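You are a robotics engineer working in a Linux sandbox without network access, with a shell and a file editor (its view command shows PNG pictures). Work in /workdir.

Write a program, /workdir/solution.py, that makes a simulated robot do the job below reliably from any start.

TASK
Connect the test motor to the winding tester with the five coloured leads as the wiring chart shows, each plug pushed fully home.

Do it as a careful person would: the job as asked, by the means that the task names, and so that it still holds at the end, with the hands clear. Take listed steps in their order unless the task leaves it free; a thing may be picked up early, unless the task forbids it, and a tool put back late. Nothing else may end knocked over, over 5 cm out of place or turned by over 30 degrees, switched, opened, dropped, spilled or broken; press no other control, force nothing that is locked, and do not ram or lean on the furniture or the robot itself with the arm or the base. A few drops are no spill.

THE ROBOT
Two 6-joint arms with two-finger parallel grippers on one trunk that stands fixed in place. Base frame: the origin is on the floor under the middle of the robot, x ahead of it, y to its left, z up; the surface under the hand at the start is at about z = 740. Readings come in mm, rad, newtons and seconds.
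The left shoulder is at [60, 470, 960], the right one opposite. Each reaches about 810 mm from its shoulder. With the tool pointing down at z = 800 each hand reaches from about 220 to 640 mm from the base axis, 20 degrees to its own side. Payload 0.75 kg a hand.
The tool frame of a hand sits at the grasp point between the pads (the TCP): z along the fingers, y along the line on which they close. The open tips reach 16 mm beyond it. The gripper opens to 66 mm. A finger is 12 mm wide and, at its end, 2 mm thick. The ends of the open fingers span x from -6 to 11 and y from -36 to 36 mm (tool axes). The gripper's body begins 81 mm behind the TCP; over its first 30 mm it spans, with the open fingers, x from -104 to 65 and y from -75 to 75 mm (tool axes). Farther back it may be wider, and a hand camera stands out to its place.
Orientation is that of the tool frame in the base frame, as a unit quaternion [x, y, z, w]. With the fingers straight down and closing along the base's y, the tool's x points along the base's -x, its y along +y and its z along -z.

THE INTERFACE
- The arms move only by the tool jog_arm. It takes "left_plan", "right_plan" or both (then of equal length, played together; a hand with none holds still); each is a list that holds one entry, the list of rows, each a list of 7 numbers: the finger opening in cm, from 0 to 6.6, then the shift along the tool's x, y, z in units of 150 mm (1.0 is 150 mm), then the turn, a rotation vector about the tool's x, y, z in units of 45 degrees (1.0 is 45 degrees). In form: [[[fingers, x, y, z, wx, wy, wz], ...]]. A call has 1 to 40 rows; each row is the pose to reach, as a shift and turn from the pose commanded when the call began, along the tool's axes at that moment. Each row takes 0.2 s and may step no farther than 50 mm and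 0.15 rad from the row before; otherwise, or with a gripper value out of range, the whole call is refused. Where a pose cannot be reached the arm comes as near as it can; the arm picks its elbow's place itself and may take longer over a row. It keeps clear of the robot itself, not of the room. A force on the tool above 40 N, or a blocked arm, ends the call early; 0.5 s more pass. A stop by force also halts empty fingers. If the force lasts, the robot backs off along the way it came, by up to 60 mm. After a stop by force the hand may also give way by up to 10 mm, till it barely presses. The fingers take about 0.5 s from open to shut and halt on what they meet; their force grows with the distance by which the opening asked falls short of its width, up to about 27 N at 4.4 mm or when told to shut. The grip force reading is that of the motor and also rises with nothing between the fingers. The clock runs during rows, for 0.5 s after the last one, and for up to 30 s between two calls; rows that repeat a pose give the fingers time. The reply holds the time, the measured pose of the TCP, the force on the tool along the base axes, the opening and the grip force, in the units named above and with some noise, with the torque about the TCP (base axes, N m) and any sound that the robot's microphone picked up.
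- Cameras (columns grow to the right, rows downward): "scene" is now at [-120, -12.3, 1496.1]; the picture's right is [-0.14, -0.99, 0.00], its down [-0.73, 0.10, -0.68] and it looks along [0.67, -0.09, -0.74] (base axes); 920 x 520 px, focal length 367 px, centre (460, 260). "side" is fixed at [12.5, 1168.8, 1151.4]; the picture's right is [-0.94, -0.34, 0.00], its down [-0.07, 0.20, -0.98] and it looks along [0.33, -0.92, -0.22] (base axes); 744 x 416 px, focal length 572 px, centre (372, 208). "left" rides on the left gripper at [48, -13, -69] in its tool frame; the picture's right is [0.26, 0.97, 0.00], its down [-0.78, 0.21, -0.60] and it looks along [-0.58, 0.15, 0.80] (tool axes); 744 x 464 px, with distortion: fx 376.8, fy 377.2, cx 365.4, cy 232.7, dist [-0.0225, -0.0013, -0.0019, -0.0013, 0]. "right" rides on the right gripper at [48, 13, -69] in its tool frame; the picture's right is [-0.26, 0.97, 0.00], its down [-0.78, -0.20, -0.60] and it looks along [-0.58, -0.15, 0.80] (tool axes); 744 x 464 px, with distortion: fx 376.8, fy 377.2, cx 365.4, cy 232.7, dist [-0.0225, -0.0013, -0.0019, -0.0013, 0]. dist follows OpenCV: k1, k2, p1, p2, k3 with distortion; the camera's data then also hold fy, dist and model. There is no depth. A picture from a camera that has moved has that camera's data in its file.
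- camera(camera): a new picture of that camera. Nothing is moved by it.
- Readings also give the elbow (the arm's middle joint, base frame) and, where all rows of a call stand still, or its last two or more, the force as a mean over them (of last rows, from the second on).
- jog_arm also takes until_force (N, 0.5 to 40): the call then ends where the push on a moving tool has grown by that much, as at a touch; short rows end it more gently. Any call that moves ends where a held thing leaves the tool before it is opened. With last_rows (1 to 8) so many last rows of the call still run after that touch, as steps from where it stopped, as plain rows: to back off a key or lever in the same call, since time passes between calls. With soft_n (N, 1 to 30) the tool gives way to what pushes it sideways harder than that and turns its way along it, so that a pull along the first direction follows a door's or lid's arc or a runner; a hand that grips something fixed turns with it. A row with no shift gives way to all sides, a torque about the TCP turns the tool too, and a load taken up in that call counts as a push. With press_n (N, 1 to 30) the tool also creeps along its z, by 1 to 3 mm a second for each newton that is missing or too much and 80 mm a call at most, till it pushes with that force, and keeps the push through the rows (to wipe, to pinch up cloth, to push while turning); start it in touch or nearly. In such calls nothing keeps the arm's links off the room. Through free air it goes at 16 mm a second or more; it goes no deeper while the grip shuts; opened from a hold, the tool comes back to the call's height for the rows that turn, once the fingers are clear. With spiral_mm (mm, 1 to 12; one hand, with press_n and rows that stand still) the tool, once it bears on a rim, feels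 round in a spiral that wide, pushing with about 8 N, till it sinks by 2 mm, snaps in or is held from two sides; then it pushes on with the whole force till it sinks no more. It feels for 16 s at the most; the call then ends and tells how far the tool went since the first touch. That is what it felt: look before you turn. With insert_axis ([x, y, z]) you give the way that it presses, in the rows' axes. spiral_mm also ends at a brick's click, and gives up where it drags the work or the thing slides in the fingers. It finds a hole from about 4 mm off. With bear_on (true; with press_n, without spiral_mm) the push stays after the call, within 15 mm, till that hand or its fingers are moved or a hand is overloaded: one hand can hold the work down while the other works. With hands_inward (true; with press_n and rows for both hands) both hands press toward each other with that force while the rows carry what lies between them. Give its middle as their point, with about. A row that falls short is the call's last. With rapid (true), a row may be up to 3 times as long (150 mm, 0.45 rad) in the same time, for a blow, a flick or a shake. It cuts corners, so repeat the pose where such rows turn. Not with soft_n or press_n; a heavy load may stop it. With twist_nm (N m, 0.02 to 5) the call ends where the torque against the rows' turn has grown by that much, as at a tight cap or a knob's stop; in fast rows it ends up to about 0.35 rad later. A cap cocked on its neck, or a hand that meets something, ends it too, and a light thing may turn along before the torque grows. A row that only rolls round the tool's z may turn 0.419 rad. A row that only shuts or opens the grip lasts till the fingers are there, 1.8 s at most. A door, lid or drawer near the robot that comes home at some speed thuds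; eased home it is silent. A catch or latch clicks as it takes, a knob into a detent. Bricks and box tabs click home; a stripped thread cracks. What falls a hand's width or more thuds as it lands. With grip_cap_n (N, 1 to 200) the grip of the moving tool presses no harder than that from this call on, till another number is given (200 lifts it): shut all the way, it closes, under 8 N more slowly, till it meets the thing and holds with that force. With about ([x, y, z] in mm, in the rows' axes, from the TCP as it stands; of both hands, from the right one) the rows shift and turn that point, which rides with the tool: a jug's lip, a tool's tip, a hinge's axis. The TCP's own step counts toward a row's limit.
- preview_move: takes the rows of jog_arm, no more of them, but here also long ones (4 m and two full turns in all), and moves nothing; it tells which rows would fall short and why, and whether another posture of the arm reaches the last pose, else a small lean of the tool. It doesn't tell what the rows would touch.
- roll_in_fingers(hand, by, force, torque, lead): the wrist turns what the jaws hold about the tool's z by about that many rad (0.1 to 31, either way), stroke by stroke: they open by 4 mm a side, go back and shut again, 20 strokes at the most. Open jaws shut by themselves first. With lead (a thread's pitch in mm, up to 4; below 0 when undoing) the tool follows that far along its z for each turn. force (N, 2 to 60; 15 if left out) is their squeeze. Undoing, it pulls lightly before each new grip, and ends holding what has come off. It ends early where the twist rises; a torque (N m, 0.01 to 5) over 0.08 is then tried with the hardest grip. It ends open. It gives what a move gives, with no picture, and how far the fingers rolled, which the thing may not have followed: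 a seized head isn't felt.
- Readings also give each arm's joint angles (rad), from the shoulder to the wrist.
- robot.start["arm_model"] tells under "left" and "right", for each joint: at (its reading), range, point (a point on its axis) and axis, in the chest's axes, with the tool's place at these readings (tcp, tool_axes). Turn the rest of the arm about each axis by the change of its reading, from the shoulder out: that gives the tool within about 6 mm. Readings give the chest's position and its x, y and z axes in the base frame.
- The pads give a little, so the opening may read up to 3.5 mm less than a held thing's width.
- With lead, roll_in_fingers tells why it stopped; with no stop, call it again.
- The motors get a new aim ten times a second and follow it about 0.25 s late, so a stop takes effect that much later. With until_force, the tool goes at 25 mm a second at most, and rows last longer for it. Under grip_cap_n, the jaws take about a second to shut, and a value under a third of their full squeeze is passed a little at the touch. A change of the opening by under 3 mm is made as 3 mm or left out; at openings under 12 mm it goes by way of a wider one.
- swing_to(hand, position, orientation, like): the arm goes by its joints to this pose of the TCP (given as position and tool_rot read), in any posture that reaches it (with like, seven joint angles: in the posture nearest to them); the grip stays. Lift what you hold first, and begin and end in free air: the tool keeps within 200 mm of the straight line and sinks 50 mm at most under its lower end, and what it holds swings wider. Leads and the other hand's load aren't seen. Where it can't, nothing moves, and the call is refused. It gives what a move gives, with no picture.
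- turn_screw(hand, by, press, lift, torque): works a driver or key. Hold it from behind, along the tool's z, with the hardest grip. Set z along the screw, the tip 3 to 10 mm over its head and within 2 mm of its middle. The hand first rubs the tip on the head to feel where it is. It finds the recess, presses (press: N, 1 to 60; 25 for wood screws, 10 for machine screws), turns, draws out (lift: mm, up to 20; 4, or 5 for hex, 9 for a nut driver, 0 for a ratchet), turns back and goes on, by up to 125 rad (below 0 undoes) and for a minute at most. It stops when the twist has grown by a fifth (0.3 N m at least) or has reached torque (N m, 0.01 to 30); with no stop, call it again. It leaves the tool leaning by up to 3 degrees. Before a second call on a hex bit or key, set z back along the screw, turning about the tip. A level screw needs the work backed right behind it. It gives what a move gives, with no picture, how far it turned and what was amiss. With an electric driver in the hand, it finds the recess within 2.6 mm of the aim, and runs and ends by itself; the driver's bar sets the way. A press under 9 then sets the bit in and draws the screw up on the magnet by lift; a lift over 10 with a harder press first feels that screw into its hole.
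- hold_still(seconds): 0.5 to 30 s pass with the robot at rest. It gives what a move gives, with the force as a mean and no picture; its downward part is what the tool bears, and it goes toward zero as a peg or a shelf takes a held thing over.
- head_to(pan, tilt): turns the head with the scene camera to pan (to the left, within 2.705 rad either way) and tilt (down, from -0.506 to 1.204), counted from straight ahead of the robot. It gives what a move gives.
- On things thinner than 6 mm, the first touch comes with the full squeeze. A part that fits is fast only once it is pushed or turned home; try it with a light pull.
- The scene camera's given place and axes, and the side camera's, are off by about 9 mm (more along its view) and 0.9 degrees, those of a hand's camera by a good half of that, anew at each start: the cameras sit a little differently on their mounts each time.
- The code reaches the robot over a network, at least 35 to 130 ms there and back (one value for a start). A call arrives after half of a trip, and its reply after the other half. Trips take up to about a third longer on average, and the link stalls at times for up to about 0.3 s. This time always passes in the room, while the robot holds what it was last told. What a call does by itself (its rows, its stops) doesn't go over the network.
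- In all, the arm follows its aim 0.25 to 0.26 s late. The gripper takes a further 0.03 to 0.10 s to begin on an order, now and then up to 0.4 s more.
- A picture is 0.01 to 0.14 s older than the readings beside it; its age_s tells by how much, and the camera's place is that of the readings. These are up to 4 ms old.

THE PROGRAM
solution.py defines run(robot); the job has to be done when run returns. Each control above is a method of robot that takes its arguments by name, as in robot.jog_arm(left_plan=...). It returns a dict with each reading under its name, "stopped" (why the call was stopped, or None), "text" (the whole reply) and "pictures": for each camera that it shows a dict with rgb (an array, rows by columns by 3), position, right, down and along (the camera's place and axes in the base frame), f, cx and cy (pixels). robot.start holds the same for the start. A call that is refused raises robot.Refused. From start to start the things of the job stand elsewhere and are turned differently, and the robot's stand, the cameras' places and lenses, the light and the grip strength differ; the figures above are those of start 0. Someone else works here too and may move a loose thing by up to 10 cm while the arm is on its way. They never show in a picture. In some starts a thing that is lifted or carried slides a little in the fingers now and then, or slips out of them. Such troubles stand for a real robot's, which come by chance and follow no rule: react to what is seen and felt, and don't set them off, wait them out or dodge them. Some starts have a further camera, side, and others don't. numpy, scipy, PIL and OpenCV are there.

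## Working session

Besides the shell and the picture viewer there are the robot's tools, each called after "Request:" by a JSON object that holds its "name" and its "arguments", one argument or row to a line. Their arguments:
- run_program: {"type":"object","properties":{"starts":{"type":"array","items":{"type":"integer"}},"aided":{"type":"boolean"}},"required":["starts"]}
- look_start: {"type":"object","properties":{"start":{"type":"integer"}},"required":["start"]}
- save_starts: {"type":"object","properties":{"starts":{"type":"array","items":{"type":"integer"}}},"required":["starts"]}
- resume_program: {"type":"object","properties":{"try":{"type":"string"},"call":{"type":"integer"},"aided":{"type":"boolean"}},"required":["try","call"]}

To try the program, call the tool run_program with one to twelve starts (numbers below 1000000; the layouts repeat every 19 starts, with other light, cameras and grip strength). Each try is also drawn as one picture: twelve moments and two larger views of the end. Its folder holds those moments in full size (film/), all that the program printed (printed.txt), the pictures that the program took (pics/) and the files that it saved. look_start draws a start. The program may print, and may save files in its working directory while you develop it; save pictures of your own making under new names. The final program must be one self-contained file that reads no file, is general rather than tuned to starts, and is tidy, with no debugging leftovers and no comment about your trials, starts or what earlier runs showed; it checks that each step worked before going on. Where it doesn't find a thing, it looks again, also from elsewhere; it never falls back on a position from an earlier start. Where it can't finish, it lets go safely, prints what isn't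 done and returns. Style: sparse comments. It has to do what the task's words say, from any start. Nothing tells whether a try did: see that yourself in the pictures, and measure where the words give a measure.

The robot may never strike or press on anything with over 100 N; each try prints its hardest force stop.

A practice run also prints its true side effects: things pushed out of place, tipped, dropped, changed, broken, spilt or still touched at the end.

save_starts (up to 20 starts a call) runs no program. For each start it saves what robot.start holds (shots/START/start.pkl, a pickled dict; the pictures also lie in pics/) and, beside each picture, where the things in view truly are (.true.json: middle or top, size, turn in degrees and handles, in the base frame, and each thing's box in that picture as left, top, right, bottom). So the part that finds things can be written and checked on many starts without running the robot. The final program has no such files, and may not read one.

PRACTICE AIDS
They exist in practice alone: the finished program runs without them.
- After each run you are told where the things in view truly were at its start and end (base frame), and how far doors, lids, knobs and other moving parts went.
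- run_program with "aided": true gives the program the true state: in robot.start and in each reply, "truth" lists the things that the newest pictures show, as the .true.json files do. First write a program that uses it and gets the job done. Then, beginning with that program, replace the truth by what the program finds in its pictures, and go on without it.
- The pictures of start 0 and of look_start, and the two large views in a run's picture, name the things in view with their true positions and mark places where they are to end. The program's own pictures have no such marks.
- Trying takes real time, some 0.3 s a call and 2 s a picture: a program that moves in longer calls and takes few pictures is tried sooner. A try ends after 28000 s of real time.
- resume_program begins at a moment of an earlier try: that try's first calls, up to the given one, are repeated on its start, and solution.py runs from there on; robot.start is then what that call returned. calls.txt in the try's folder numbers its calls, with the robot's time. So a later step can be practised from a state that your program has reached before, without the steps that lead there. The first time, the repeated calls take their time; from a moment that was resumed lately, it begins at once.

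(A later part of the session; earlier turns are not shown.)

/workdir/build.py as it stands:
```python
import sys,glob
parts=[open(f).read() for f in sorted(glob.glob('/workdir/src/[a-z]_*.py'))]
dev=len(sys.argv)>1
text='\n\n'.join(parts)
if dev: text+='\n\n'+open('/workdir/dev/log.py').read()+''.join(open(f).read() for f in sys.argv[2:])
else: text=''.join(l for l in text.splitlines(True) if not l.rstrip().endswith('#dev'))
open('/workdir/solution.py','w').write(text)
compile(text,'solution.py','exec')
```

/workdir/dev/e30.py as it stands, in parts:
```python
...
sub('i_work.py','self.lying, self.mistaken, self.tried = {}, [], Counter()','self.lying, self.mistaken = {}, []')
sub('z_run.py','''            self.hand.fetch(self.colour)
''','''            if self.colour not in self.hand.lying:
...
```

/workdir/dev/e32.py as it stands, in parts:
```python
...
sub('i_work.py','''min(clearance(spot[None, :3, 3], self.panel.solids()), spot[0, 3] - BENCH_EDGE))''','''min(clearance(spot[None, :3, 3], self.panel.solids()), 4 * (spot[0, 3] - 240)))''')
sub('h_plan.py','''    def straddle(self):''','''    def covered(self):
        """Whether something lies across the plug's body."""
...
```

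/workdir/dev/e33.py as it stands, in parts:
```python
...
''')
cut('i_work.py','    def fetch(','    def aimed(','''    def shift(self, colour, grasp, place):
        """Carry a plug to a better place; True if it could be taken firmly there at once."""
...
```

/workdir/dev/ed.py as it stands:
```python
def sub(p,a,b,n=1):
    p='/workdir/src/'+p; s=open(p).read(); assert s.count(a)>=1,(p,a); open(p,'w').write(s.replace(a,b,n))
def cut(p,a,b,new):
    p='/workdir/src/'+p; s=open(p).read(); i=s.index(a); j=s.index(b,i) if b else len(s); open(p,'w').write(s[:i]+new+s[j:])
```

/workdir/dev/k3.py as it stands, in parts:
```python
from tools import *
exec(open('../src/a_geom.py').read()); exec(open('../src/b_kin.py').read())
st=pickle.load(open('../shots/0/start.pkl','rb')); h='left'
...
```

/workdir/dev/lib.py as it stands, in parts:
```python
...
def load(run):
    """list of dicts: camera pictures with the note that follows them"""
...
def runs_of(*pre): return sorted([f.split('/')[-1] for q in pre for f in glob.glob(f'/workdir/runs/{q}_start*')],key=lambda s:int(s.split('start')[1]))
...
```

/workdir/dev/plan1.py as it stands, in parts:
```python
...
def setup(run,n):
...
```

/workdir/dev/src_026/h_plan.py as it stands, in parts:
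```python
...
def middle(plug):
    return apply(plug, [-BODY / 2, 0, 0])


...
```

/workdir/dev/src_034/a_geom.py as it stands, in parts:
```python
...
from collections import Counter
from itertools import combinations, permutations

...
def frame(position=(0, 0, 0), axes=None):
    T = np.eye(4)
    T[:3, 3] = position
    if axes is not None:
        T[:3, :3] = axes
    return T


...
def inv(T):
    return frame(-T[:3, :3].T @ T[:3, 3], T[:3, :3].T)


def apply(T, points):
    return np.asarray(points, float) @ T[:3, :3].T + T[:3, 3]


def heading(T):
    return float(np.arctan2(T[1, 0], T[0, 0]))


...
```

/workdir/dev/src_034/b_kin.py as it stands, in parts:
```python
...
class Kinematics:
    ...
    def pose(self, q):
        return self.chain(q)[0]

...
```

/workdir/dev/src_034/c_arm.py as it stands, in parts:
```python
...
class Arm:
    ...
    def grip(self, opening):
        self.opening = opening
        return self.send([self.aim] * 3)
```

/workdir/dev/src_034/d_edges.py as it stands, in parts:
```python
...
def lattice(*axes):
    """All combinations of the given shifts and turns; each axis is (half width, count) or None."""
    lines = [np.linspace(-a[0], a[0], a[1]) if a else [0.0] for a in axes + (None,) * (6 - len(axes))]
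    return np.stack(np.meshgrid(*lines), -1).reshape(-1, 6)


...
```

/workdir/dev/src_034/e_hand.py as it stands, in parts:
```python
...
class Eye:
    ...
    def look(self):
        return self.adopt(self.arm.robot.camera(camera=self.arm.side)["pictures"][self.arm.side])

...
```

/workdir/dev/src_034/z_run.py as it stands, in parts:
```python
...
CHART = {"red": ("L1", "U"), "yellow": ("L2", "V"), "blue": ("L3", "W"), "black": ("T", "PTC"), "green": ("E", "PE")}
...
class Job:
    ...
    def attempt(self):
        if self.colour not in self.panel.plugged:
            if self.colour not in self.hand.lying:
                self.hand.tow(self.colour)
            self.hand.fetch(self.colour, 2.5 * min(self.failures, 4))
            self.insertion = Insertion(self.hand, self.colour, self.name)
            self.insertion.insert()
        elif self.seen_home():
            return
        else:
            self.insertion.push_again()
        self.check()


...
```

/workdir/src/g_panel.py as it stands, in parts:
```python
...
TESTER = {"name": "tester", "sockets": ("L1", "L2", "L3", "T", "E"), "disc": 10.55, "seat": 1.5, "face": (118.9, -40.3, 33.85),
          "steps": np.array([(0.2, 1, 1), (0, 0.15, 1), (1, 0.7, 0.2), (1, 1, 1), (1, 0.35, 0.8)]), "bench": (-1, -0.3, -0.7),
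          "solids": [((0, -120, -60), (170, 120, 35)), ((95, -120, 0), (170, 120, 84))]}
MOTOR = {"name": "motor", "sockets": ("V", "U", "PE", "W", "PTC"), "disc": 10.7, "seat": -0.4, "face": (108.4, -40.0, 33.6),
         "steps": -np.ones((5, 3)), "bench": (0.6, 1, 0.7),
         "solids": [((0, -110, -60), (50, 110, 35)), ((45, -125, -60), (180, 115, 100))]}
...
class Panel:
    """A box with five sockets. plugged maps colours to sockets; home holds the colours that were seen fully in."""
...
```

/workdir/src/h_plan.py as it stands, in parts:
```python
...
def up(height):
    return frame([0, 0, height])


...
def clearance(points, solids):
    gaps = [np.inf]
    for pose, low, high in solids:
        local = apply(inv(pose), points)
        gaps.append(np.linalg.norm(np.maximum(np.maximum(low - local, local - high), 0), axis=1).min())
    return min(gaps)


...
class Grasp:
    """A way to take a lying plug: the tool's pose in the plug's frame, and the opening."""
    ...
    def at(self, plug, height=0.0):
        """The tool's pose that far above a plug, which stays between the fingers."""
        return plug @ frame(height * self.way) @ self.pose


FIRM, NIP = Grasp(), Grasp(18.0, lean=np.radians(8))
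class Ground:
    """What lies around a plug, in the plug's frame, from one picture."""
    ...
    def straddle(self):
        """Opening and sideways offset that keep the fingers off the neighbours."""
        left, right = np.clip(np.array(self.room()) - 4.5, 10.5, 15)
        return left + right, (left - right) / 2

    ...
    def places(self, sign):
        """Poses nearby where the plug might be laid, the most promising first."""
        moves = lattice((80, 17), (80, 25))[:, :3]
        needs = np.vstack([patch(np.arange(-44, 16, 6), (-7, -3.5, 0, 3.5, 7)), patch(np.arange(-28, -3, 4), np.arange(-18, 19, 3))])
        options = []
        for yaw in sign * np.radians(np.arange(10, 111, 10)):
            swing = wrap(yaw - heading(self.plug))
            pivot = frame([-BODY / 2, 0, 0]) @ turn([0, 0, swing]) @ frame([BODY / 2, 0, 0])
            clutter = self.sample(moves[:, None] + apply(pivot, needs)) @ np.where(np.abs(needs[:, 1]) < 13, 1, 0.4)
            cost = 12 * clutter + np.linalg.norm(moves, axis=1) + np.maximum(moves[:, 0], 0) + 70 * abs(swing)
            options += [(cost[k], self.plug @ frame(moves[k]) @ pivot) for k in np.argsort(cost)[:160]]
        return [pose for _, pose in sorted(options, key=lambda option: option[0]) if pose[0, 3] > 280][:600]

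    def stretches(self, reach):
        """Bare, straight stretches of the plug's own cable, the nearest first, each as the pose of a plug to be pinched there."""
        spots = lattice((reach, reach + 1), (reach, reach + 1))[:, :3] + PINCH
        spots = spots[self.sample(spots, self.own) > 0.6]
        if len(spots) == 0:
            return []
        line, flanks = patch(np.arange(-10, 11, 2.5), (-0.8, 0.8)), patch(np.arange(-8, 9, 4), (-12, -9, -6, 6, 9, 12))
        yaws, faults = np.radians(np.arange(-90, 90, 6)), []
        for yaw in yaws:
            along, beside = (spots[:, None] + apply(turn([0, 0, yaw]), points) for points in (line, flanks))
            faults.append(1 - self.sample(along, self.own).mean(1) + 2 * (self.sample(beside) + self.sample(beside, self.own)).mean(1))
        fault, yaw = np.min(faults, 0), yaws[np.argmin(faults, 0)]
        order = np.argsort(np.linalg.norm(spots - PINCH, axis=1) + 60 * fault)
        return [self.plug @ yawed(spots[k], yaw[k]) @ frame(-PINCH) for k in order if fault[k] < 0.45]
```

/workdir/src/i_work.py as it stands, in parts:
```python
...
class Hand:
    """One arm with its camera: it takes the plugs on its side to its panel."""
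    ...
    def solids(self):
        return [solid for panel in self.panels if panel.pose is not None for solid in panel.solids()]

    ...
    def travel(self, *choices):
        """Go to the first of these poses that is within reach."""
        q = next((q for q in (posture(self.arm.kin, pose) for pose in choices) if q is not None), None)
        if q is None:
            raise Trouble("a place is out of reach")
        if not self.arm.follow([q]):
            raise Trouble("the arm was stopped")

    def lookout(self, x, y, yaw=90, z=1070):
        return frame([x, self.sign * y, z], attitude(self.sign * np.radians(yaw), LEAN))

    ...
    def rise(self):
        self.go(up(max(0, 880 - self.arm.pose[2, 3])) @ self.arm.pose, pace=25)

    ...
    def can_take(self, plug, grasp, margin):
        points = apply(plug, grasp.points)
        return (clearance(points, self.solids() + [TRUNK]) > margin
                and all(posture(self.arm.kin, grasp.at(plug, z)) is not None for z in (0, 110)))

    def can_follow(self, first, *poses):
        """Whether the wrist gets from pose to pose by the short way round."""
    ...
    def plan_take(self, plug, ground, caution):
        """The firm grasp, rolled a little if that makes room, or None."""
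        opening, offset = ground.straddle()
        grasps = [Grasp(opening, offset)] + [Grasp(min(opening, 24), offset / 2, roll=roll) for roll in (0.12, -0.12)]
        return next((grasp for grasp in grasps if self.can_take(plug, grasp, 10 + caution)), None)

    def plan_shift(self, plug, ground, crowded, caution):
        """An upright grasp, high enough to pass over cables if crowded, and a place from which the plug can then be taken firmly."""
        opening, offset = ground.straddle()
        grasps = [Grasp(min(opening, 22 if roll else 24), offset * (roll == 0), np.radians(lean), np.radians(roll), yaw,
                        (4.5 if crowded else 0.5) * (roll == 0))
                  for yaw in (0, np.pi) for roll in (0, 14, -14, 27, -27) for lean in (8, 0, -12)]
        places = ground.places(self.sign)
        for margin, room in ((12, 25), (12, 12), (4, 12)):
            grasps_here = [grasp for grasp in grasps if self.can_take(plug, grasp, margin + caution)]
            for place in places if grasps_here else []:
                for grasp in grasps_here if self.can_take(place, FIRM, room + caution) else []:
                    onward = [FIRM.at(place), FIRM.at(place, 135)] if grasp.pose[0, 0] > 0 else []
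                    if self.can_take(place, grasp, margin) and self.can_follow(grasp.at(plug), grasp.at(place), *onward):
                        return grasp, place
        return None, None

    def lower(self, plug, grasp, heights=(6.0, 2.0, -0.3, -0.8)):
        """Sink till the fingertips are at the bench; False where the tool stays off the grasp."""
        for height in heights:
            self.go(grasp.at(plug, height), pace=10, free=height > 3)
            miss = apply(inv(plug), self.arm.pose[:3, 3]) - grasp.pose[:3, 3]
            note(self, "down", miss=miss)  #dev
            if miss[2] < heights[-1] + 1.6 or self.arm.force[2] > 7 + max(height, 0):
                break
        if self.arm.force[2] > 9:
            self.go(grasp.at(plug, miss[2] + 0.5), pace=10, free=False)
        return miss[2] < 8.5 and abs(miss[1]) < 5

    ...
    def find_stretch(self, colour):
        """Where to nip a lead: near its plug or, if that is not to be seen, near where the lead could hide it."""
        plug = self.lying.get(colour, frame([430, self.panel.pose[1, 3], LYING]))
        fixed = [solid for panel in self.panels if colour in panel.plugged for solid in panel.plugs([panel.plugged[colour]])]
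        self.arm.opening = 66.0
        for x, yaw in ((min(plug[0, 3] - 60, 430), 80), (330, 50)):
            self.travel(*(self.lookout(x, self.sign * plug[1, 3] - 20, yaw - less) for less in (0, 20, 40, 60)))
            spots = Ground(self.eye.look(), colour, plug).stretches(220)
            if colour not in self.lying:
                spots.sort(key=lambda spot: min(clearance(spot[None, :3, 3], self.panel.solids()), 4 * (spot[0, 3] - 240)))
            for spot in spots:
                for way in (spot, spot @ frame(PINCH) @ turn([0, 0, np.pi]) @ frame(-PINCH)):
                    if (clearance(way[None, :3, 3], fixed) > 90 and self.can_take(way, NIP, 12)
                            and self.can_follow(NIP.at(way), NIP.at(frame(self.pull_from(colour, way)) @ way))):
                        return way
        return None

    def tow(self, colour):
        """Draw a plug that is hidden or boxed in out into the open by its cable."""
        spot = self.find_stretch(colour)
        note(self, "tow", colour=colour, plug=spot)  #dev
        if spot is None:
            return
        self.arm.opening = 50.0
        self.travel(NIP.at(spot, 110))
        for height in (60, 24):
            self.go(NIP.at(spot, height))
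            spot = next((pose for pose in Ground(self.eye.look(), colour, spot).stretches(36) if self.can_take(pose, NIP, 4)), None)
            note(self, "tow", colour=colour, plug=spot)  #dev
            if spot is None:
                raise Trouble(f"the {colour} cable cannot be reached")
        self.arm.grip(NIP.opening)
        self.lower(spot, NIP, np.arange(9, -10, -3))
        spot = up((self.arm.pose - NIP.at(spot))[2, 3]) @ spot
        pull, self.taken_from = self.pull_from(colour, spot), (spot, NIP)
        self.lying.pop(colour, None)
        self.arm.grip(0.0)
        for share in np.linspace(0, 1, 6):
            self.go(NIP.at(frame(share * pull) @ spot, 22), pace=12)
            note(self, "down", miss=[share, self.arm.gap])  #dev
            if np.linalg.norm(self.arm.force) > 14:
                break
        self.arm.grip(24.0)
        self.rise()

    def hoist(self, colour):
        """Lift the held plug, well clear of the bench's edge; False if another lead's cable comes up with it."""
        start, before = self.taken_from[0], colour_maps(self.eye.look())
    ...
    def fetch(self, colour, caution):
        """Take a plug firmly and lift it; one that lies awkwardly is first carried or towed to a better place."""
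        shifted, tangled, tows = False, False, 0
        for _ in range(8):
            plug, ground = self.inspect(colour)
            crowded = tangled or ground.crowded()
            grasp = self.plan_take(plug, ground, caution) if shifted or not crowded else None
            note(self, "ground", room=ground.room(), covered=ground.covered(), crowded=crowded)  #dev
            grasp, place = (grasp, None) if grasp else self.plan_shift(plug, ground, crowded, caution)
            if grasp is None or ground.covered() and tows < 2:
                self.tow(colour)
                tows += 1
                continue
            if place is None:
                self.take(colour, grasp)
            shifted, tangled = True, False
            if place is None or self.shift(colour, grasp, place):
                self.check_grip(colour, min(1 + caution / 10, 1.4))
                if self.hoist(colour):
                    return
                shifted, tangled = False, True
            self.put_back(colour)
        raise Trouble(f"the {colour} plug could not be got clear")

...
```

```bash
cd /workdir/dev && python - <<'E'
from ed import *
f='h_plan.py'
sub(f,'moves = lattice((80, 17), (80, 25))[:, :3]','moves = lattice((80, 17), (120, 37))[:, :3]')
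cut(f,'''            options += [(cost[k]''','''    def stretches''','''            options += zip(cost, (self.plug @ frame(move) @ pivot for move in moves))
        return [pose for _, pose in sorted(options, key=lambda option: option[0]) if pose[0, 3] > 280]

''')
f='i_work.py'
cut(f,'''        """An upright grasp, high''','''    def lower(''','''        """Another grasp, high enough to pass over cables if crowded, and a place from which the plug can then be taken firmly."""
        opening, offset = ground.straddle()
        grasps = [Grasp(min(opening, 22 if roll else 24), offset * (roll == 0), np.radians(lean), np.radians(roll), yaw,
                        (4.5 if crowded else 0.5) * (roll == 0))
                  for yaw, leans in ((0, (8, 0, -12)), (np.pi, (8, 20, 0, -12, 32))) for roll in (0, 14, -14, 27, -27) for lean in leans]
        places = ground.places(self.sign)
        for margin, room in ((12, 25), (12, 12), (4, 12)):
            grasps_here = [grasp for grasp in grasps if self.can_take(plug, grasp, margin + caution)]
            roomy = (place for place in places if self.can_take(place, FIRM, room + caution))
            for place in islice(roomy, 120 if grasps_here else 0):
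                for grasp in grasps_here:
                    onward = [FIRM.at(place), FIRM.at(place, 135)] if grasp.pose[0, 0] > 0 else []
                    if self.can_take(place, grasp, margin) and self.can_follow(grasp.at(plug), grasp.at(place), *onward):
                        return grasp, place
        return None, None

''')
sub('a_geom.py','import combinations, permutations','import combinations, islice, permutations')
sub(f,'''        for x, yaw in ((min(plug[0, 3] - 60, 430), 80), (330, 50)):
            self.travel(*(self.lookout(x, self.sign * plug[1, 3] - 20, yaw - less) for less in (0, 20, 40, 60)))
            spots = Ground(self.eye.look(), colour, plug).stretches(220)''','''        for x, inward, yaw in ((min(plug[0, 3] - 60, 430), 20, 80), (330, 20, 50), (380, 150, 60)):
            self.travel(*(self.lookout(x, max(self.sign * plug[1, 3] - inward, 20), yaw - less) for less in (0, 20, 40, 60)))
            spots = Ground(self.eye.look(), colour, plug).stretches(200 + inward)''')
sub(f,'''        """Draw a plug that is hidden or boxed in out into the open by its cable."""''','''        """Draw a plug that is hidden or boxed in out into the open by its cable; False if there is nowhere to nip it."""''')
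sub(f,'''        if spot is None:
            return
        self.arm.opening = 50.0''','''        if spot is None:
            return False
        self.arm.opening = 50.0''')
sub(f,'''        self.arm.grip(24.0)
        self.rise()

    def hoist''','''        self.arm.grip(24.0)
        self.rise()
        return True

    def hoist''')
sub(f,'''                self.tow(colour)
                tows += 1
                continue''','''                if not self.tow(colour) and grasp is None:
                    break
                tows += 1
                continue''')
sub('z_run.py','2.5 * min(self.failures, 4)','2.5 * (self.failures % 5)')
E
cat > plan2.py <<'E'
from plan1 import *
for run,n in (('034_start67',602),('034_start65',103),('032_start53',549),('032_start53',747),('032_start55',626)):
    h,c,plug,g=setup(run,n); t=time.time(); G,P=h.plan_shift(plug,g,False,0); 
    print(run,middle(plug).round(),np.degrees(heading(plug)).round(),'->',None if G is None else (middle(P).round(),np.degrees(heading(P)).round(),G.pose[:3,2].round(1),round(clearance(apply(plug,G.points),h.solids()))),'%.1f s'%(time.time()-t))
E
python plan2.py | sed 's/np.float64//g; s/array//g'
```

```text
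034_start67 [ 521. -305.  740.] -78.0 -> (([ 499., -330.,  740.]), (-20.0), ([-0.3,  0.4, -0.8]), 16) 2.0 s
034_start65 [ 521. -223.  746.] -87.0 -> (([ 507., -224.,  746.]), (-10.0), ([ 0. ,  0.2, -1. ]), 25) 0.7 s
032_start53 [ 501. -224.  748.] -59.0 -> None 0.3 s
032_start53 [ 431. -214.  749.] -50.0 -> (([ 398., -216.,  749.]), (-50.0), ([-0.1,  0.4, -0.9]), 17) 0.3 s
032_start55 [440. 291. 748.] 76.0 -> (([420., 296., 748.]), (30.0), ([ 0.1,  0. , -1. ]), 15) 0.9 s
```

```bash
cd /workdir/dev && cat > plan3.py <<'E'
from plan1 import *
class Bare(Ground):
    def __init__(s,plug): s.plug=plug
    def sample(s,points,layer=None): return np.zeros(np.shape(points)[:-1])
runs={int(r.split('start')[1])%19:r for r in runs_of('028','029','032','034')}
part=int(sys.argv[1]); tot=Counter()
for k in sorted(runs)[part::2]:
    st,L=pickle.load(open(f'/workdir/runs/{runs[k]}/log.pkl','rb'))
    v=next(e[3] for e in L if e[0]=='note' and e[2]=='job')
    class R: start=st
    panels=[Panel(TESTER),Panel(MOTOR)]
    hands=[Hand(R,side,p,panels) for side,p in zip(('left','right'),panels)]
    for h,S in zip(hands,v['all']): h.lying,h.panel.pose=S['lying'],S['ppose']
    for i,h in enumerate(hands):
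        for c,p0 in h.lying.items():
            if p0[0,3]<400: continue
            out=[]
            for full in (0,1):
                h.panel.plugged={o:n[i] for o,n in CHART.items() if o!=c and full}
                s=''
                for back in (0,30,60,90,120):
                    plug=up(2)@p0@frame([-back,0,0]); g=Bare(plug); t=time.time()
                    r='F' if h.plan_take(plug,g,0) else 'S' if h.plan_shift(plug,g,False,0)[0] else '.'
                    if r=='.' and clearance(middle(plug)[None],h.solids())<8: r='x'
                    s+=r; tot[full,r]+=1; tot['slow']+=time.time()-t>5
                out.append(s)
            if '.' in ''.join(out): print(k,h.arm.side[0],c,apply(inv(h.panel.pose),middle(p0))[:2].round(),*out,flush=True)
print(dict(tot))
E
(timeout 560 python plan3.py 0 > p0.txt 2>&1 &) ; timeout 560 python plan3.py 1 > p1.txt 2>&1; sleep 15; cat p0.txt p1.txt
```

```text
0 l blue [-67. 186.] SSFFF SSSS.
0 l black [-37. 123.] SSSSS SS...
2 l black [-23. 144.] SSSSS SS...
2 r blue [-54. -97.] SSSSS S.S..
4 l black [-69. 137.] SSSSS SS...
4 r black [ -29. -151.] SSSSS SSSS.
6 l black [-97. 127.] FFSSS SSS..
6 r black [ -86. -156.] FFFFF SSSS.
10 l black [-77. 139.] SSSSS SS...
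10 r black [  -1. -163.] SS.SS SS.S.
12 r black [ -31. -153.] SSSSS SSSS.
14 l black [-78. 162.] SSSSS SSS..
14 r blue [ -63. -162.] FFFFF FSS.S
1 l black [-59. 150.] SSSSS SSS..
3 l black [-78. 103.] SSSSS S....
3 r black [ -53. -154.] SSSSS SSSS.
5 l black [-26. 178.] SSSSS SSSS.
7 l black [-55. 200.] SSSSS SSSS.
7 r black [ -52. -114.] SSSSS SSS..
9 l black [-86.  90.] SSSSS S...S
11 l black [-66. 128.] SSSSS SS...
11 r blue [ -54. -127.] SSSSS SS.SS
11 r black [  -7. -168.] SSSSS SSSS.
13 r black [ -31. -157.] SSSSS SSSS.
15 l black [-24. 208.] SSSSS SSSS.
15 r black [ -16. -124.] S..xx S..xx
17 l black [-51. 101.] SSSSS S....
{(0, 'S'): 92, 'slow': 0, (1, 'S'): 95, (1, '.'): 27, (0, 'F'): 94, (1, 'F'): 66, (0, '.'): 2, (0, 'x'): 2, (1, 'x'): 2}
```

```bash
cd /workdir && python build.py dev && cp -r src dev/src_035
```

```text
(no output)
```

Request:
{"name": "run_program", "arguments": {
  "starts": [67,65,68,69,70,71,72,73,74,75,86,91]
}}

```text
start 67: the program ran to its end; ended at 758 s after 718 calls; force stops 0; side effects: none; picture: runs/035_start67/film.png
truly, at the start (base frame, mm): red test lead middle [468.0, 85.0, 743.0]; red plug middle [508.0, 401.0, 747.0], turned -10.0 degrees; red plug middle [457.0, -235.0, 747.0], turned -1.0 degrees; yellow test lead middle [292.0, -60.0, 744.0]; yellow plug middle [372.0, 246.0, 748.0], turned -25.0 degrees; yellow plug middle [283.0, -379.0, 747.0], turned 1.0 degrees; blue test lead middle [352.0, 62.0, 743.0]; blue plug middle [342.0, 382.0, 747.0], turned 2.0 degrees; blue plug middle [362.0, -258.0, 747.0], turned 2.0 degrees; black test lead middle [498.0, -42.0, 744.0]; black plug middle [467.0, 276.0, 747.0], turned 2.0 degrees; black plug middle [535.0, -360.0, 747.0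], turned 6.0 degrees; green test lead middle [284.0, 66.0, 743.0]; green plug middle [264.0, 381.0, 747.0], turned 2.0 degrees; green plug middle [306.0, -251.0, 747.0], turned 5.0 degrees; winding tester middle [629.0, 126.0, 802.0], turned -96.0 degrees
truly, at the end (base frame, mm): red test lead middle [408.0, 43.0, 756.0]; red plug middle [540.0, 217.0, 782.0], turned -96.0 degrees; red plug middle [543.0, -145.0, 782.0], turned 87.0 degrees; yellow test lead middle [395.0, -1.0, 757.0]; yellow plug middle [535.0, 177.0, 782.0], turned -96.0 degrees; yellow plug middle [546.0, -105.0, 782.0], turned 87.0 degrees; blue test lead middle [389.0, -37.0, 756.0]; blue plug middle [530.0, 137.0, 782.0], turned -96.0 degrees; blue plug middle [538.0, -224.0, 782.0], turned 86.0 degrees; black test lead middle [401.0, -64.0, 756.0]; black plug middle [526.0, 97.0, 782.0], turned -97.0 degrees; black plug middle [536.0, -265.0, 782.0], turned 86.0 degrees; green test lead middle [372.0, -42.0, 757.0]; green plug middle [521.0, 58.0, 782.0], turned -97.0 degrees; green plug middle [541.0, -185.0, 782.0], turned 86.0 degrees; thumb nut middle [355.0, 500.0, 747.0], turned -90.0 degrees
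All ten plugs are home.

start 65: the program ran to its end; ended at 815 s after 717 calls; force stops 0; side effects: none; picture: runs/035_start65/film.png
truly, at the start (base frame, mm): red test lead middle [449.0, 174.0, 743.0]; red plug middle [502.0, 489.0, 747.0], turned -11.0 degrees; red plug middle [389.0, -139.0, 747.0], turned -14.0 degrees; yellow test lead middle [296.0, 60.0, 743.0]; yellow plug middle [372.0, 363.0, 747.0], turned -32.0 degrees; yellow plug middle [289.0, -259.0, 747.0], turned -2.0 degrees; blue test lead middle [484.0, 67.0, 743.0]; blue plug middle [446.0, 385.0, 747.0], turned 7.0 degrees; blue plug middle [521.0, -251.0, 747.0], turned 7.0 degrees; black test lead middle [425.0, 92.0, 743.0]; black plug middle [406.0, 411.0, 747.0], turned 9.0 degrees; black plug middle [459.0, -224.0, 747.0], turned 3.0 degrees; green test lead middle [302.0, 196.0, 743.0]; green plug middle [289.0, 513.0, 747.0], turned -2.0 degrees; green plug middle [323.0, -122.0, 747.0], turned 5.0 degrees; test motor middle [600.0, -27.0, 810.0], turned -88.0 degrees
truly, at the end (base frame, mm): red test lead middle [373.0, 167.0, 757.0]; red plug middle [513.0, 342.0, 782.0], turned -96.0 degrees; red plug middle [494.0, 9.0, 782.0], turned 92.0 degrees; yellow test lead middle [342.0, 160.0, 759.0]; yellow plug middle [509.0, 302.0, 782.0], turned -97.0 degrees; yellow plug middle [493.0, 50.0, 782.0], turned 92.0 degrees; blue test lead middle [351.0, 111.0, 759.0]; blue plug middle [505.0, 263.0, 782.0], turned -96.0 degrees; blue plug middle [496.0, -70.0, 782.0], turned 91.0 degrees; black test lead middle [366.0, 63.0, 757.0]; black plug middle [500.0, 223.0, 782.0], turned -96.0 degrees; black plug middle [498.0, -110.0, 782.0], turned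 92.0 degrees; green test lead middle [340.0, 112.0, 758.0]; green plug middle [496.0, 183.0, 782.0], turned -96.0 degrees; green plug middle [494.0, -30.0, 782.0], turned 92.0 degrees; varnish pot middle [390.0, -575.0, 767.0], turned -90.0 degrees
All ten plugs are home.

start 68: the program ran to its end; ended at 931 s after 850 calls; force stops 0; side effects: none; picture: runs/035_start68/film.png
truly, at the start (base frame, mm): red test lead middle [378.0, 31.0, 743.0]; red plug middle [367.0, 352.0, 747.0], turned 2.0 degrees; red plug middle [389.0, -289.0, 747.0], turned 2.0 degrees; yellow test lead middle [346.0, -89.0, 743.0]; yellow plug middle [301.0, 229.0, 747.0], turned 8.0 degrees; yellow plug middle [391.0, -406.0, 747.0], turned 8.0 degrees; blue test lead middle [440.0, -33.0, 743.0]; blue plug middle [437.0, 287.0, 747.0], turned 0.0 degrees; blue plug middle [442.0, -354.0, 747.0], turned 0.0 degrees; black test lead middle [479.0, -75.0, 743.0]; black plug middle [474.0, 245.0, 747.0], turned 1.0 degrees; black plug middle [484.0, -396.0, 747.0], turned 1.0 degrees; green test lead middle [296.0, 7.0, 743.0]; green plug middle [264.0, 326.0, 747.0], turned 6.0 degrees; green plug middle [327.0, -312.0, 747.0], turned 6.0 degrees; test motor middle [611.0, -247.0, 810.0], turned -96.0 degrees
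truly, at the end (base frame, mm): red test lead middle [365.0, -11.0, 757.0]; red plug middle [515.0, 161.0, 782.0], turned -87.0 degrees; red plug middle [512.0, -196.0, 782.0], turned 84.0 degrees; yellow test lead middle [358.0, -20.0, 757.0]; yellow plug middle [517.0, 121.0, 782.0], turned -87.0 degrees; yellow plug middle [516.0, -156.0, 782.0], turned 84.0 degrees; blue test lead middle [373.0, -79.0, 760.0]; blue plug middle [519.0, 81.0, 782.0], turned -87.0 degrees; blue plug middle [503.0, -275.0, 782.0], turned -97.0 degrees; black test lead middle [376.0, -138.0, 754.0]; black plug middle [521.0, 41.0, 782.0], turned -87.0 degrees; black plug middle [499.0, -315.0, 782.0], turned 84.0 degrees; green test lead middle [364.0, -70.0, 759.0]; green plug middle [523.0, 1.0, 782.0], turned -88.0 degrees; green plug middle [508.0, -235.0, 782.0], turned 84.0 degrees; thumb nut middle [355.0, 450.0, 747.0], turned -90.0 degrees
T: the black plug has slid in the fingers
E: the green plug has slid in the fingers
E: the green plug did not go into E
All ten plugs are home.

start 69: the program ran to its end; ended at 773 s after 714 calls; force stops 0; side effects: none; picture: runs/035_start69/film.png
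truly, at the start (base frame, mm): red test lead middle [398.0, -108.0, 743.0]; red plug middle [367.0, 210.0, 747.0], turned 18.0 degrees; red plug middle [399.0, -429.0, 747.0], turned 1.0 degrees; yellow test lead middle [355.0, 20.0, 743.0]; yellow plug middle [415.0, 334.0, 747.0], turned -10.0 degrees; yellow plug middle [303.0, -296.0, 747.0], turned -9.0 degrees; blue test lead middle [374.0, 34.0, 744.0]; blue plug middle [309.0, 346.0, 747.0], turned 10.0 degrees; blue plug middle [430.0, -281.0, 747.0], turned 12.0 degrees; black test lead middle [486.0, -2.0, 743.0]; black plug middle [503.0, 318.0, 747.0], turned -3.0 degrees; black plug middle [469.0, -322.0, 747.0], turned -3.0 degrees; green test lead middle [342.0, 11.0, 744.0]; green plug middle [373.0, 322.0, 747.0], turned -17.0 degrees; green plug middle [361.0, -306.0, 747.0], turned -1.0 degrees; test motor middle [620.0, -177.0, 810.0], turned -96.0 degrees
truly, at the end (base frame, mm): red test lead middle [375.0, -24.0, 755.0]; red plug middle [501.0, 163.0, 782.0], turned -80.0 degrees; red plug middle [520.0, -127.0, 782.0], turned 84.0 degrees; yellow test lead middle [355.0, 17.0, 758.0]; yellow plug middle [508.0, 123.0, 782.0], turned -80.0 degrees; yellow plug middle [524.0, -87.0, 782.0], turned 84.0 degrees; blue test lead middle [373.0, -20.0, 756.0]; blue plug middle [515.0, 84.0, 782.0], turned -80.0 degrees; blue plug middle [512.0, -207.0, 782.0], turned 85.0 degrees; black test lead middle [379.0, -52.0, 759.0]; black plug middle [522.0, 45.0, 782.0], turned -80.0 degrees; black plug middle [508.0, -246.0, 782.0], turned -96.0 degrees; green test lead middle [367.0, -32.0, 759.0]; green plug middle [529.0, 5.0, 782.0], turned -80.0 degrees; green plug middle [516.0, -167.0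, 782.0], turned 84.0 degrees; thumb nut middle [355.0, 450.0, 747.0], turned -90.0 degrees
All ten plugs are home.

start 70: the program ran to its end; ended at 756 s after 719 calls; force stops 0; side effects: none; picture: runs/035_start70/film.png
truly, at the start (base frame, mm): red test lead middle [381.0, 83.0, 744.0]; red plug middle [373.0, 403.0, 747.0], turned 0.0 degrees; red plug middle [391.0, -237.0, 747.0], turned 2.0 degrees; yellow test lead middle [269.0, 78.0, 743.0]; yellow plug middle [272.0, 399.0, 747.0], turned -1.0 degrees; yellow plug middle [266.0, -242.0, 747.0], turned -1.0 degrees; blue test lead middle [369.0, 202.0, 743.0]; blue plug middle [421.0, 518.0, 747.0], turned -11.0 degrees; blue plug middle [311.0, -112.0, 747.0], turned -11.0 degrees; black test lead middle [485.0, 112.0, 743.0]; black plug middle [477.0, 433.0, 747.0], turned 1.0 degrees; black plug middle [493.0, -208.0, 747.0], turned 1.0 degrees; green test lead middle [347.0, 167.0, 743.0]; green plug middle [326.0, 483.0, 747.0], turned 5.0 degrees; green plug middle [364.0, -149.0, 747.0], turned 0.0 degrees; test motor middle [635.0, -62.0, 810.0], turned -95.0 degrees
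truly, at the end (base frame, mm): red test lead middle [385.0, 134.0, 757.0]; red plug middle [535.0, 306.0, 782.0], turned -85.0 degrees; red plug middle [534.0, -13.0, 782.0], turned 85.0 degrees; yellow test lead middle [375.0, 133.0, 758.0]; yellow plug middle [539.0, 266.0, 782.0], turned -85.0 degrees; yellow plug middle [537.0, 27.0, 782.0], turned 85.0 degrees; blue test lead middle [387.0, 92.0, 757.0]; blue plug middle [543.0, 226.0, 782.0], turned -85.0 degrees; blue plug middle [527.0, -92.0, 782.0], turned 84.0 degrees; black test lead middle [391.0, 59.0, 756.0]; black plug middle [546.0, 186.0, 782.0], turned -85.0 degrees; black plug middle [523.0, -132.0, 782.0], turned 85.0 degrees; green test lead middle [393.0, 103.0, 759.0]; green plug middle [550.0, 146.0, 782.0], turned -85.0 degrees; green plug middle [530.0, -52.0, 782.0], turned 85.0 degrees; varnish pot middle [390.0, -575.0, 767.0], turned -90.0 degrees
All ten plugs are home.

start 71: the program ran to its end; ended at 784 s after 716 calls; force stops 0; side effects: none; picture: runs/035_start71/film.png
truly, at the start (base frame, mm): red test lead middle [399.0, 58.0, 743.0]; red plug middle [348.0, 374.0, 747.0], turned 9.0 degrees; red plug middle [454.0, -257.0, 747.0], turned 3.0 degrees; yellow test lead middle [288.0, 29.0, 743.0]; yellow plug middle [282.0, 344.0, 747.0], turned 0.0 degrees; yellow plug middle [312.0, -286.0, 747.0], turned 7.0 degrees; blue test lead middle [432.0, -98.0, 744.0]; blue plug middle [427.0, 218.0, 747.0], turned 1.0 degrees; blue plug middle [436.0, -416.0, 747.0], turned 1.0 degrees; black test lead middle [494.0, -75.0, 743.0]; black plug middle [517.0, 245.0, 747.0], turned -4.0 degrees; black plug middle [472.0, -395.0, 747.0], turned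 -4.0 degrees; green test lead middle [296.0, -38.0, 745.0]; green plug middle [335.0, 277.0, 747.0], turned -3.0 degrees; green plug middle [266.0, -355.0, 747.0], turned -4.0 degrees; test motor middle [626.0, -250.0, 810.0], turned -99.0 degrees
truly, at the end (base frame, mm): red test lead middle [394.0, -4.0, 755.0]; red plug middle [551.0, 150.0, 782.0], turned -99.0 degrees; red plug middle [528.0, -195.0, 782.0], turned 81.0 degrees; yellow test lead middle [382.0, -1.0, 757.0]; yellow plug middle [545.0, 111.0, 782.0], turned -99.0 degrees; yellow plug middle [534.0, -155.0, 782.0], turned 81.0 degrees; blue test lead middle [385.0, -101.0, 755.0]; blue plug middle [539.0, 71.0, 782.0], turned -99.0 degrees; blue plug middle [516.0, -274.0, 782.0], turned 83.0 degrees; black test lead middle [389.0, -108.0, 756.0]; black plug middle [533.0, 32.0, 782.0], turned -99.0 degrees; black plug middle [510.0, -313.0, 782.0], turned 81.0 degrees; green test lead middle [364.0, -90.0, 759.0]; green plug middle [527.0, -8.0, 782.0], turned -99.0 degrees; green plug middle [522.0, -234.0, 782.0], turned 82.0 degrees; thumb nut middle [355.0, 450.0, 747.0], turned -90.0 degrees
PTC: the black plug has slid in the fingers
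PE: socket PE cannot be seen
All ten plugs are home.

start 72: the program ran to its end; ended at 805 s after 735 calls; force stops 0; side effects: none; picture: runs/035_start72/film.png
truly, at the start (base frame, mm): red test lead middle [377.0, 11.0, 743.0]; red plug middle [372.0, 331.0, 747.0], turned 1.0 degrees; red plug middle [382.0, -309.0, 747.0], turned 1.0 degrees; yellow test lead middle [274.0, 71.0, 743.0]; yellow plug middle [257.0, 390.0, 747.0], turned 3.0 degrees; yellow plug middle [291.0, -250.0, 747.0], turned 3.0 degrees; blue test lead middle [388.0, 102.0, 744.0]; blue plug middle [421.0, 418.0, 747.0], turned -5.0 degrees; blue plug middle [364.0, -213.0, 747.0], turned 8.0 degrees; black test lead middle [505.0, 48.0, 743.0]; black plug middle [523.0, 368.0, 747.0], turned -3.0 degrees; black plug middle [486.0, -272.0, 747.0], turned -3.0 degrees; green test lead middle [310.0, -34.0, 743.0]; green plug middle [312.0, 286.0, 747.0], turned 0.0 degrees; green plug middle [307.0, -355.0, 747.0], turned 0.0 degrees; test motor middle [608.0, -149.0, 810.0], turned -87.0 degrees
truly, at the end (base frame, mm): red test lead middle [382.0, 40.0, 755.0]; red plug middle [539.0, 239.0, 782.0], turned -88.0 degrees; red plug middle [501.0, -114.0, 782.0], turned 93.0 degrees; yellow test lead middle [365.0, 48.0, 756.0]; yellow plug middle [541.0, 199.0, 782.0], turned -88.0 degrees; yellow plug middle [499.0, -75.0, 782.0], turned 93.0 degrees; blue test lead middle [382.0, -2.0, 756.0]; blue plug middle [542.0, 159.0, 782.0], turned -88.0 degrees; blue plug middle [505.0, -194.0, 782.0], turned 93.0 degrees; black test lead middle [401.0, -15.0, 755.0]; black plug middle [543.0, 119.0, 782.0], turned -89.0 degrees; black plug middle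 [507.0, -234.0, 782.0], turned 93.0 degrees; green test lead middle [368.0, -5.0, 756.0]; green plug middle [544.0, 79.0, 782.0], turned -89.0 degrees; green plug middle [503.0, -154.0, 782.0], turned 93.0 degrees; thumb nut middle [355.0, 500.0, 747.0], turned -90.0 degrees
T: the black plug has slid in the fingers
T: the black plug has slid in the fingers
All ten plugs are home.

start 73: the program ran to its end; ended at 891 s after 785 calls; force stops 0; side effects: none; picture: runs/035_start73/film.png
truly, at the start (base frame, mm): red test lead middle [459.0, -30.0, 743.0]; red plug middle [471.0, 291.0, 747.0], turned -1.0 degrees; red plug middle [456.0, -351.0, 747.0], turned 2.0 degrees; yellow test lead middle [279.0, -81.0, 743.0]; yellow plug middle [278.0, 240.0, 747.0], turned 0.0 degrees; yellow plug middle [279.0, -401.0, 747.0], turned 0.0 degrees; blue test lead middle [484.0, -113.0, 743.0]; blue plug middle [446.0, 206.0, 747.0], turned 6.0 degrees; blue plug middle [525.0, -430.0, 747.0], turned 7.0 degrees; black test lead middle [491.0, -123.0, 745.0]; black plug middle [490.0, 181.0, 747.0], turned 22.0 degrees; black plug middle [480.0, -431.0, 747.0], turned 13.0 degrees; green test lead middle [340.0, -105.0, 743.0]; green plug middle [321.0, 215.0, 747.0], turned 4.0 degrees; green plug middle [360.0, -425.0, 747.0], turned 4.0 degrees; test motor middle [634.0, -255.0, 810.0], turned -90.0 degrees
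truly, at the end (base frame, mm): red test lead middle [382.0, -48.0, 762.0]; red plug middle [514.0, 80.0, 782.0], turned -84.0 degrees; red plug middle [529.0, -214.0, 782.0], turned 93.0 degrees; yellow test lead middle [364.0, -98.0, 757.0]; yellow plug middle [518.0, 40.0, 782.0], turned -84.0 degrees; yellow plug middle [530.0, -174.0, 782.0], turned 90.0 degrees; blue test lead middle [395.0, -130.0, 758.0]; blue plug middle [522.0, 1.0, 782.0], turned -86.0 degrees; blue plug middle [529.0, -294.0, 782.0], turned 90.0 degrees; black test lead middle [414.0, -128.0, 757.0]; black plug middle [526.0, -39.0, 782.0], turned -85.0 degrees; black plug middle [529.0, -334.0, 782.0], turned 90.0 degrees; green test lead middle [374.0, -126.0, 757.0]; green plug middle [529.0, -79.0, 782.0], turned -85.0 degrees; green plug middle [529.0, -254.0, 782.0], turned 89.0 degrees; thumb nut middle [355.0, 400.0, 747.0], turned -90.0 degrees
T: the black plug has slid in the fingers
All ten plugs are home.

start 74: the program ran to its end; ended at 750 s after 720 calls; force stops 0; side effects: none; picture: runs/035_start74/film.png
truly, at the start (base frame, mm): red test lead middle [327.0, 69.0, 743.0]; red plug middle [294.0, 386.0, 747.0], turned 6.0 degrees; red plug middle [366.0, -247.0, 747.0], turned 8.0 degrees; yellow test lead middle [268.0, -22.0, 743.0]; yellow plug middle [277.0, 299.0, 747.0], turned -2.0 degrees; yellow plug middle [260.0, -342.0, 747.0], turned -2.0 degrees; blue test lead middle [432.0, 51.0, 743.0]; blue plug middle [447.0, 369.0, 747.0], turned -16.0 degrees; blue plug middle [439.0, -270.0, 747.0], turned -1.0 degrees; black test lead middle [478.0, -67.0, 743.0]; black plug middle [458.0, 242.0, 747.0], turned 19.0 degrees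; black plug middle [460.0, -380.0, 747.0], turned 1.0 degrees; green test lead middle [323.0, 15.0, 744.0]; green plug middle [352.0, 332.0, 747.0], turned 1.0 degrees; green plug middle [310.0, -304.0, 747.0], turned -5.0 degrees; winding tester middle [610.0, 160.0, 802.0], turned -84.0 degrees
truly, at the end (base frame, mm): red test lead middle [352.0, 40.0, 756.0]; red plug middle [502.0, 228.0, 782.0], turned -84.0 degrees; red plug middle [494.0, -134.0, 782.0], turned 91.0 degrees; yellow test lead middle [344.0, 23.0, 760.0]; yellow plug middle [506.0, 189.0, 782.0], turned -84.0 degrees; yellow plug middle [494.0, -94.0, 782.0], turned 91.0 degrees; blue test lead middle [367.0, -28.0, 758.0]; blue plug middle [511.0, 149.0, 782.0], turned -84.0 degrees; blue plug middle [496.0, -213.0, 782.0], turned 95.0 degrees; black test lead middle [375.0, -91.0, 754.0]; black plug middle [514.0, 109.0, 782.0], turned -84.0 degrees; black plug middle [496.0, -254.0, 782.0], turned 91.0 degrees; green test lead middle [359.0, -7.0, 760.0]; green plug middle [519.0, 69.0, 782.0], turned -84.0 degrees; green plug middle [495.0, -173.0, 782.0], turned 91.0 degrees; thumb nut middle [355.0, 500.0, 747.0], turned -90.0 degrees
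V: the yellow plug is not in the fingers
W: the blue plug has slid in the fingers
W: the blue plug has slid in the fingers
All ten plugs are home.

start 75: the program ran to its end; ended at 880 s after 787 calls; force stops 0; side effects: none; picture: runs/035_start75/film.png
truly, at the start (base frame, mm): red test lead middle [377.0, -20.0, 743.0]; red plug middle [370.0, 300.0, 747.0], turned 1.0 degrees; red plug middle [385.0, -340.0, 747.0], turned 2.0 degrees; yellow test lead middle [274.0, 90.0, 743.0]; yellow plug middle [291.0, 410.0, 747.0], turned -3.0 degrees; yellow plug middle [256.0, -230.0, 747.0], turned -3.0 degrees; blue test lead middle [480.0, 112.0, 743.0]; blue plug middle [521.0, 430.0, 747.0], turned -7.0 degrees; blue plug middle [408.0, -199.0, 747.0], turned -24.0 degrees; black test lead middle [446.0, 0.0, 743.0]; black plug middle [455.0, 320.0, 747.0], turned -2.0 degrees; black plug middle [437.0, -320.0, 747.0], turned -4.0 degrees; green test lead middle [347.0, 164.0, 743.0]; green plug middle [367.0, 484.0, 747.0], turned -4.0 degrees; green plug middle [327.0, -156.0, 747.0], turned -4.0 degrees; test motor middle [605.0, -105.0, 810.0], turned -96.0 degrees
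truly, at the end (base frame, mm): red test lead middle [375.0, 82.0, 757.0]; red plug middle [511.0, 264.0, 782.0], turned 85.0 degrees; red plug middle [505.0, -55.0, 782.0], turned 84.0 degrees; yellow test lead middle [347.0, 108.0, 757.0]; yellow plug middle [508.0, 224.0, 782.0], turned -95.0 degrees; yellow plug middle [509.0, -15.0, 782.0], turned 84.0 degrees; blue test lead middle [371.0, 31.0, 757.0]; blue plug middle [504.0, 185.0, 782.0], turned -95.0 degrees; blue plug middle [497.0, -134.0, 782.0], turned -97.0 degrees; black test lead middle [375.0, 20.0, 757.0]; black plug middle [500.0, 145.0, 782.0], turned -95.0 degrees; black plug middle [493.0, -174.0, 782.0], turned 84.0 degrees; green test lead middle [338.0, 44.0, 762.0]; green plug middle [497.0, 105.0, 782.0], turned -95.0 degrees; green plug middle [501.0, -95.0, 782.0], turned 85.0 degrees; thumb nut middle [355.0, 550.0, 747.0], turned -90.0 degrees
W: the blue plug has slid in the fingers
W: the blue plug has slid in the fingers
W: the blue plug has slid in the fingers
All ten plugs are home.

start 86: the program ran to its end; ended at 673 s after 635 calls; force stops 0; side effects: none; picture: runs/035_start86/film.png
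truly, at the start (base frame, mm): red test lead middle [468.0, 85.0, 743.0]; red plug middle [508.0, 401.0, 747.0], turned -10.0 degrees; red plug middle [457.0, -235.0, 747.0], turned 0.0 degrees; yellow test lead middle [292.0, -60.0, 744.0]; yellow plug middle [372.0, 246.0, 748.0], turned -25.0 degrees; yellow plug middle [283.0, -379.0, 747.0], turned 1.0 degrees; blue test lead middle [352.0, 62.0, 743.0]; blue plug middle [342.0, 382.0, 747.0], turned 2.0 degrees; blue plug middle [362.0, -258.0, 747.0], turned 2.0 degrees; black test lead middle [498.0, -41.0, 744.0]; black plug middle [467.0, 276.0, 747.0], turned 2.0 degrees; black plug middle [535.0, -360.0, 747.0], turned 6.0 degrees; green test lead middle [284.0, 66.0, 743.0]; green plug middle [263.0, 382.0, 747.0], turned 2.0 degrees; green plug middle [306.0, -251.0, 747.0], turned 5.0 degrees; winding tester middle [629.0, 126.0, 802.0], turned -96.0 degrees
truly, at the end (base frame, mm): red test lead middle [412.0, 54.0, 755.0]; red plug middle [539.0, 217.0, 782.0], turned -97.0 degrees; red plug middle [543.0, -144.0, 782.0], turned 87.0 degrees; yellow test lead middle [396.0, -3.0, 757.0]; yellow plug middle [534.0, 177.0, 782.0], turned -96.0 degrees; yellow plug middle [546.0, -105.0, 782.0], turned 87.0 degrees; blue test lead middle [388.0, -39.0, 756.0]; blue plug middle [530.0, 137.0, 782.0], turned -96.0 degrees; blue plug middle [538.0, -224.0, 782.0], turned 86.0 degrees; black test lead middle [407.0, -66.0, 758.0]; black plug middle [526.0, 98.0, 782.0], turned -97.0 degrees; black plug middle [535.0, -264.0, 782.0], turned 82.0 degrees; green test lead middle [371.0, -42.0, 757.0]; green plug middle [521.0, 58.0, 782.0], turned -97.0 degrees; green plug middle [541.0, -184.0,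 782.0], turned 86.0 degrees; thumb nut middle [355.0, 500.0, 747.0], turned -90.0 degrees
All ten plugs are home.

start 91: the program ran to its end; ended at 815 s after 726 calls; force stops 0; side effects: none; picture: runs/035_start91/film.png
truly, at the start (base frame, mm): red test lead middle [377.0, 11.0, 743.0]; red plug middle [372.0, 331.0, 747.0], turned 1.0 degrees; red plug middle [382.0, -309.0, 747.0], turned 1.0 degrees; yellow test lead middle [274.0, 71.0, 743.0]; yellow plug middle [257.0, 391.0, 747.0], turned 3.0 degrees; yellow plug middle [291.0, -249.0, 747.0], turned 3.0 degrees; blue test lead middle [388.0, 102.0, 744.0]; blue plug middle [421.0, 418.0, 747.0], turned -5.0 degrees; blue plug middle [364.0, -213.0, 747.0], turned 8.0 degrees; black test lead middle [505.0, 48.0, 743.0]; black plug middle [523.0, 368.0, 747.0], turned -3.0 degrees; black plug middle [487.0, -272.0, 747.0], turned -3.0 degrees; green test lead middle [310.0, -34.0, 743.0]; green plug middle [312.0, 286.0, 747.0], turned 0.0 degrees; green plug middle [308.0, -355.0, 747.0], turned 0.0 degrees; test motor middle [608.0, -149.0, 810.0], turned -87.0 degrees
truly, at the end (base frame, mm): red test lead middle [378.0, 50.0, 755.0]; red plug middle [539.0, 239.0, 782.0], turned -88.0 degrees; red plug middle [501.0, -114.0, 782.0], turned 93.0 degrees; yellow test lead middle [363.0, 51.0, 758.0]; yellow plug middle [540.0, 199.0, 782.0], turned -88.0 degrees; yellow plug middle [499.0, -74.0, 782.0], turned 93.0 degrees; blue test lead middle [383.0, 8.0, 758.0]; blue plug middle [542.0, 159.0, 782.0], turned -88.0 degrees; blue plug middle [505.0, -194.0, 782.0], turned 94.0 degrees; black test lead middle [365.0, 24.0, 752.0]; black plug middle [543.0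, 119.0, 782.0], turned -89.0 degrees; black plug middle [461.0, -191.0, 747.0], turned 49.0 degrees; green test lead middle [369.0, 1.0, 757.0]; green plug middle [544.0, 79.0, 782.0], turned -89.0 degrees; green plug middle [503.0, -154.0, 782.0], turned 93.0 degrees; thumb nut middle [355.0, 500.0, 747.0], turned -90.0 degrees
PTC: the black plug could not be got clear
PTC: the black plug could not be got clear
PTC: the black plug could not be got clear
PTC: the black plug could not be got clear
PTC: the black plug could not be got clear
PTC: the black plug could not be got clear
PTC: the black plug could not be got clear
PTC: the black plug could not be got clear
PTC: the black plug could not be got clear
PTC: the black plug could not be got clear
Not done: black to motor PTC
```

```bash
cd /workdir && grep " job \| size " runs/035_start91/notes.txt | cut -d' ' -f1-8 | sed 's/set()//; s/np.float64//' | head -42 | awk '{printf "%s | ", $0} END {print ""}'; grep " survey black" runs/035_start91/notes.txt | head -4; awk '/ job black PTC/{c++} c>=1 && c<=5' runs/035_start91/notes.txt | grep " black\| ground " | grep -v " feel " | cut -c1-130 | head -24
```

```text
24 l job black T  | 26 l size {None: 2} | 27 l job black T  | 100 l job yellow L2  | 102 l size {None: 2} | 103 l job yellow L2  | 147 r job yellow V  | 149 r size {None: 2} | 150 r job yellow V  | 203 l job green E  | 205 l size {'yellow': 2} | 206 l job green E  | 257 r job green PE  | 259 r size {None: 2} | 260 r job green PE  | 306 r job red U  | 308 r size {'green': 2} | 309 r job red U  | 353 l job red L1  | 355 l size {None: 2} | 356 l job red L1  | 421 l job blue L3  | 423 l size {None: 2} | 424 l job blue L3  | 467 r job blue W  | 471 r size {'red': 2} | 472 r job blue W  | 518 r job black PTC  | 522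 r size {'blue': 2} | 523 r job black PTC  | 571 r job black PTC  | 573 r size {None: 2, 'blue': (1.5)} | 574 r job black PTC  | 586 r job black PTC  | 588 r size {None: 2, 'blue': (1.5)} | 589 r job black PTC  | 601 r job black PTC  | 603 r size {None: 2, 'blue': (1.5)} | 604 r job black PTC  | 616 r job black PTC  | 618 r size {None: 2, 'blue': (1.5)} | 619 r job black PTC  | 
16 l survey black score 0.95 plug [520. 395. 745.] 90
18 l survey black score 0.95 plug [520. 398. 745.] 90
21 r survey black score 0.55 plug [ 510. -255.  745.] 84
23 r survey black score 0.89 plug [ 499. -290.  745.] -96
518 r job black PTC set()
520 r sight black score 0.75 plug [ 499. -290.  745.] -96 0.69/102
522 r sight black score 0.81 plug [ 520. -254.  746.] -54 0.69/100
523 r job black PTC set()
525 r sight black score 0.81 plug [ 516. -251.  746.] -54 0.62/90
525 r ground [22. 22.] False False
531 r tow black plug [370. -63. 747.] -60
534 r tow black plug [359. -69. 747.] -60
536 r tow black plug [359. -69. 747.] -60
553 r survey black score 0.54 plug [ 508. -213.  745.] -42
555 r survey black score 0.54 plug [ 491. -204.  745.] -48
557 r survey black score 0.60 plug [ 500. -198.  745.] -30
559 r survey black score 0.74 plug [ 480. -191.  745.] -36
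561 r sight black score 0.78 plug [ 480. -191.  745.] -36 0.77/111
561 r ground [22.   9.5] False True
567 r tow black None
567 r trouble the black plug could not be got clear
571 r job black PTC set()
573 r sight black score 0.79 plug [ 471. -192.  748.] -44 0.74/108
574 r job black PTC set()
576 r sight black score 0.78 plug [ 470. -193.  748.] -44 0.75/109
576 r ground [22.   9.5] False True
582 r tow black None
582 r trouble the black plug could not be got clear
```

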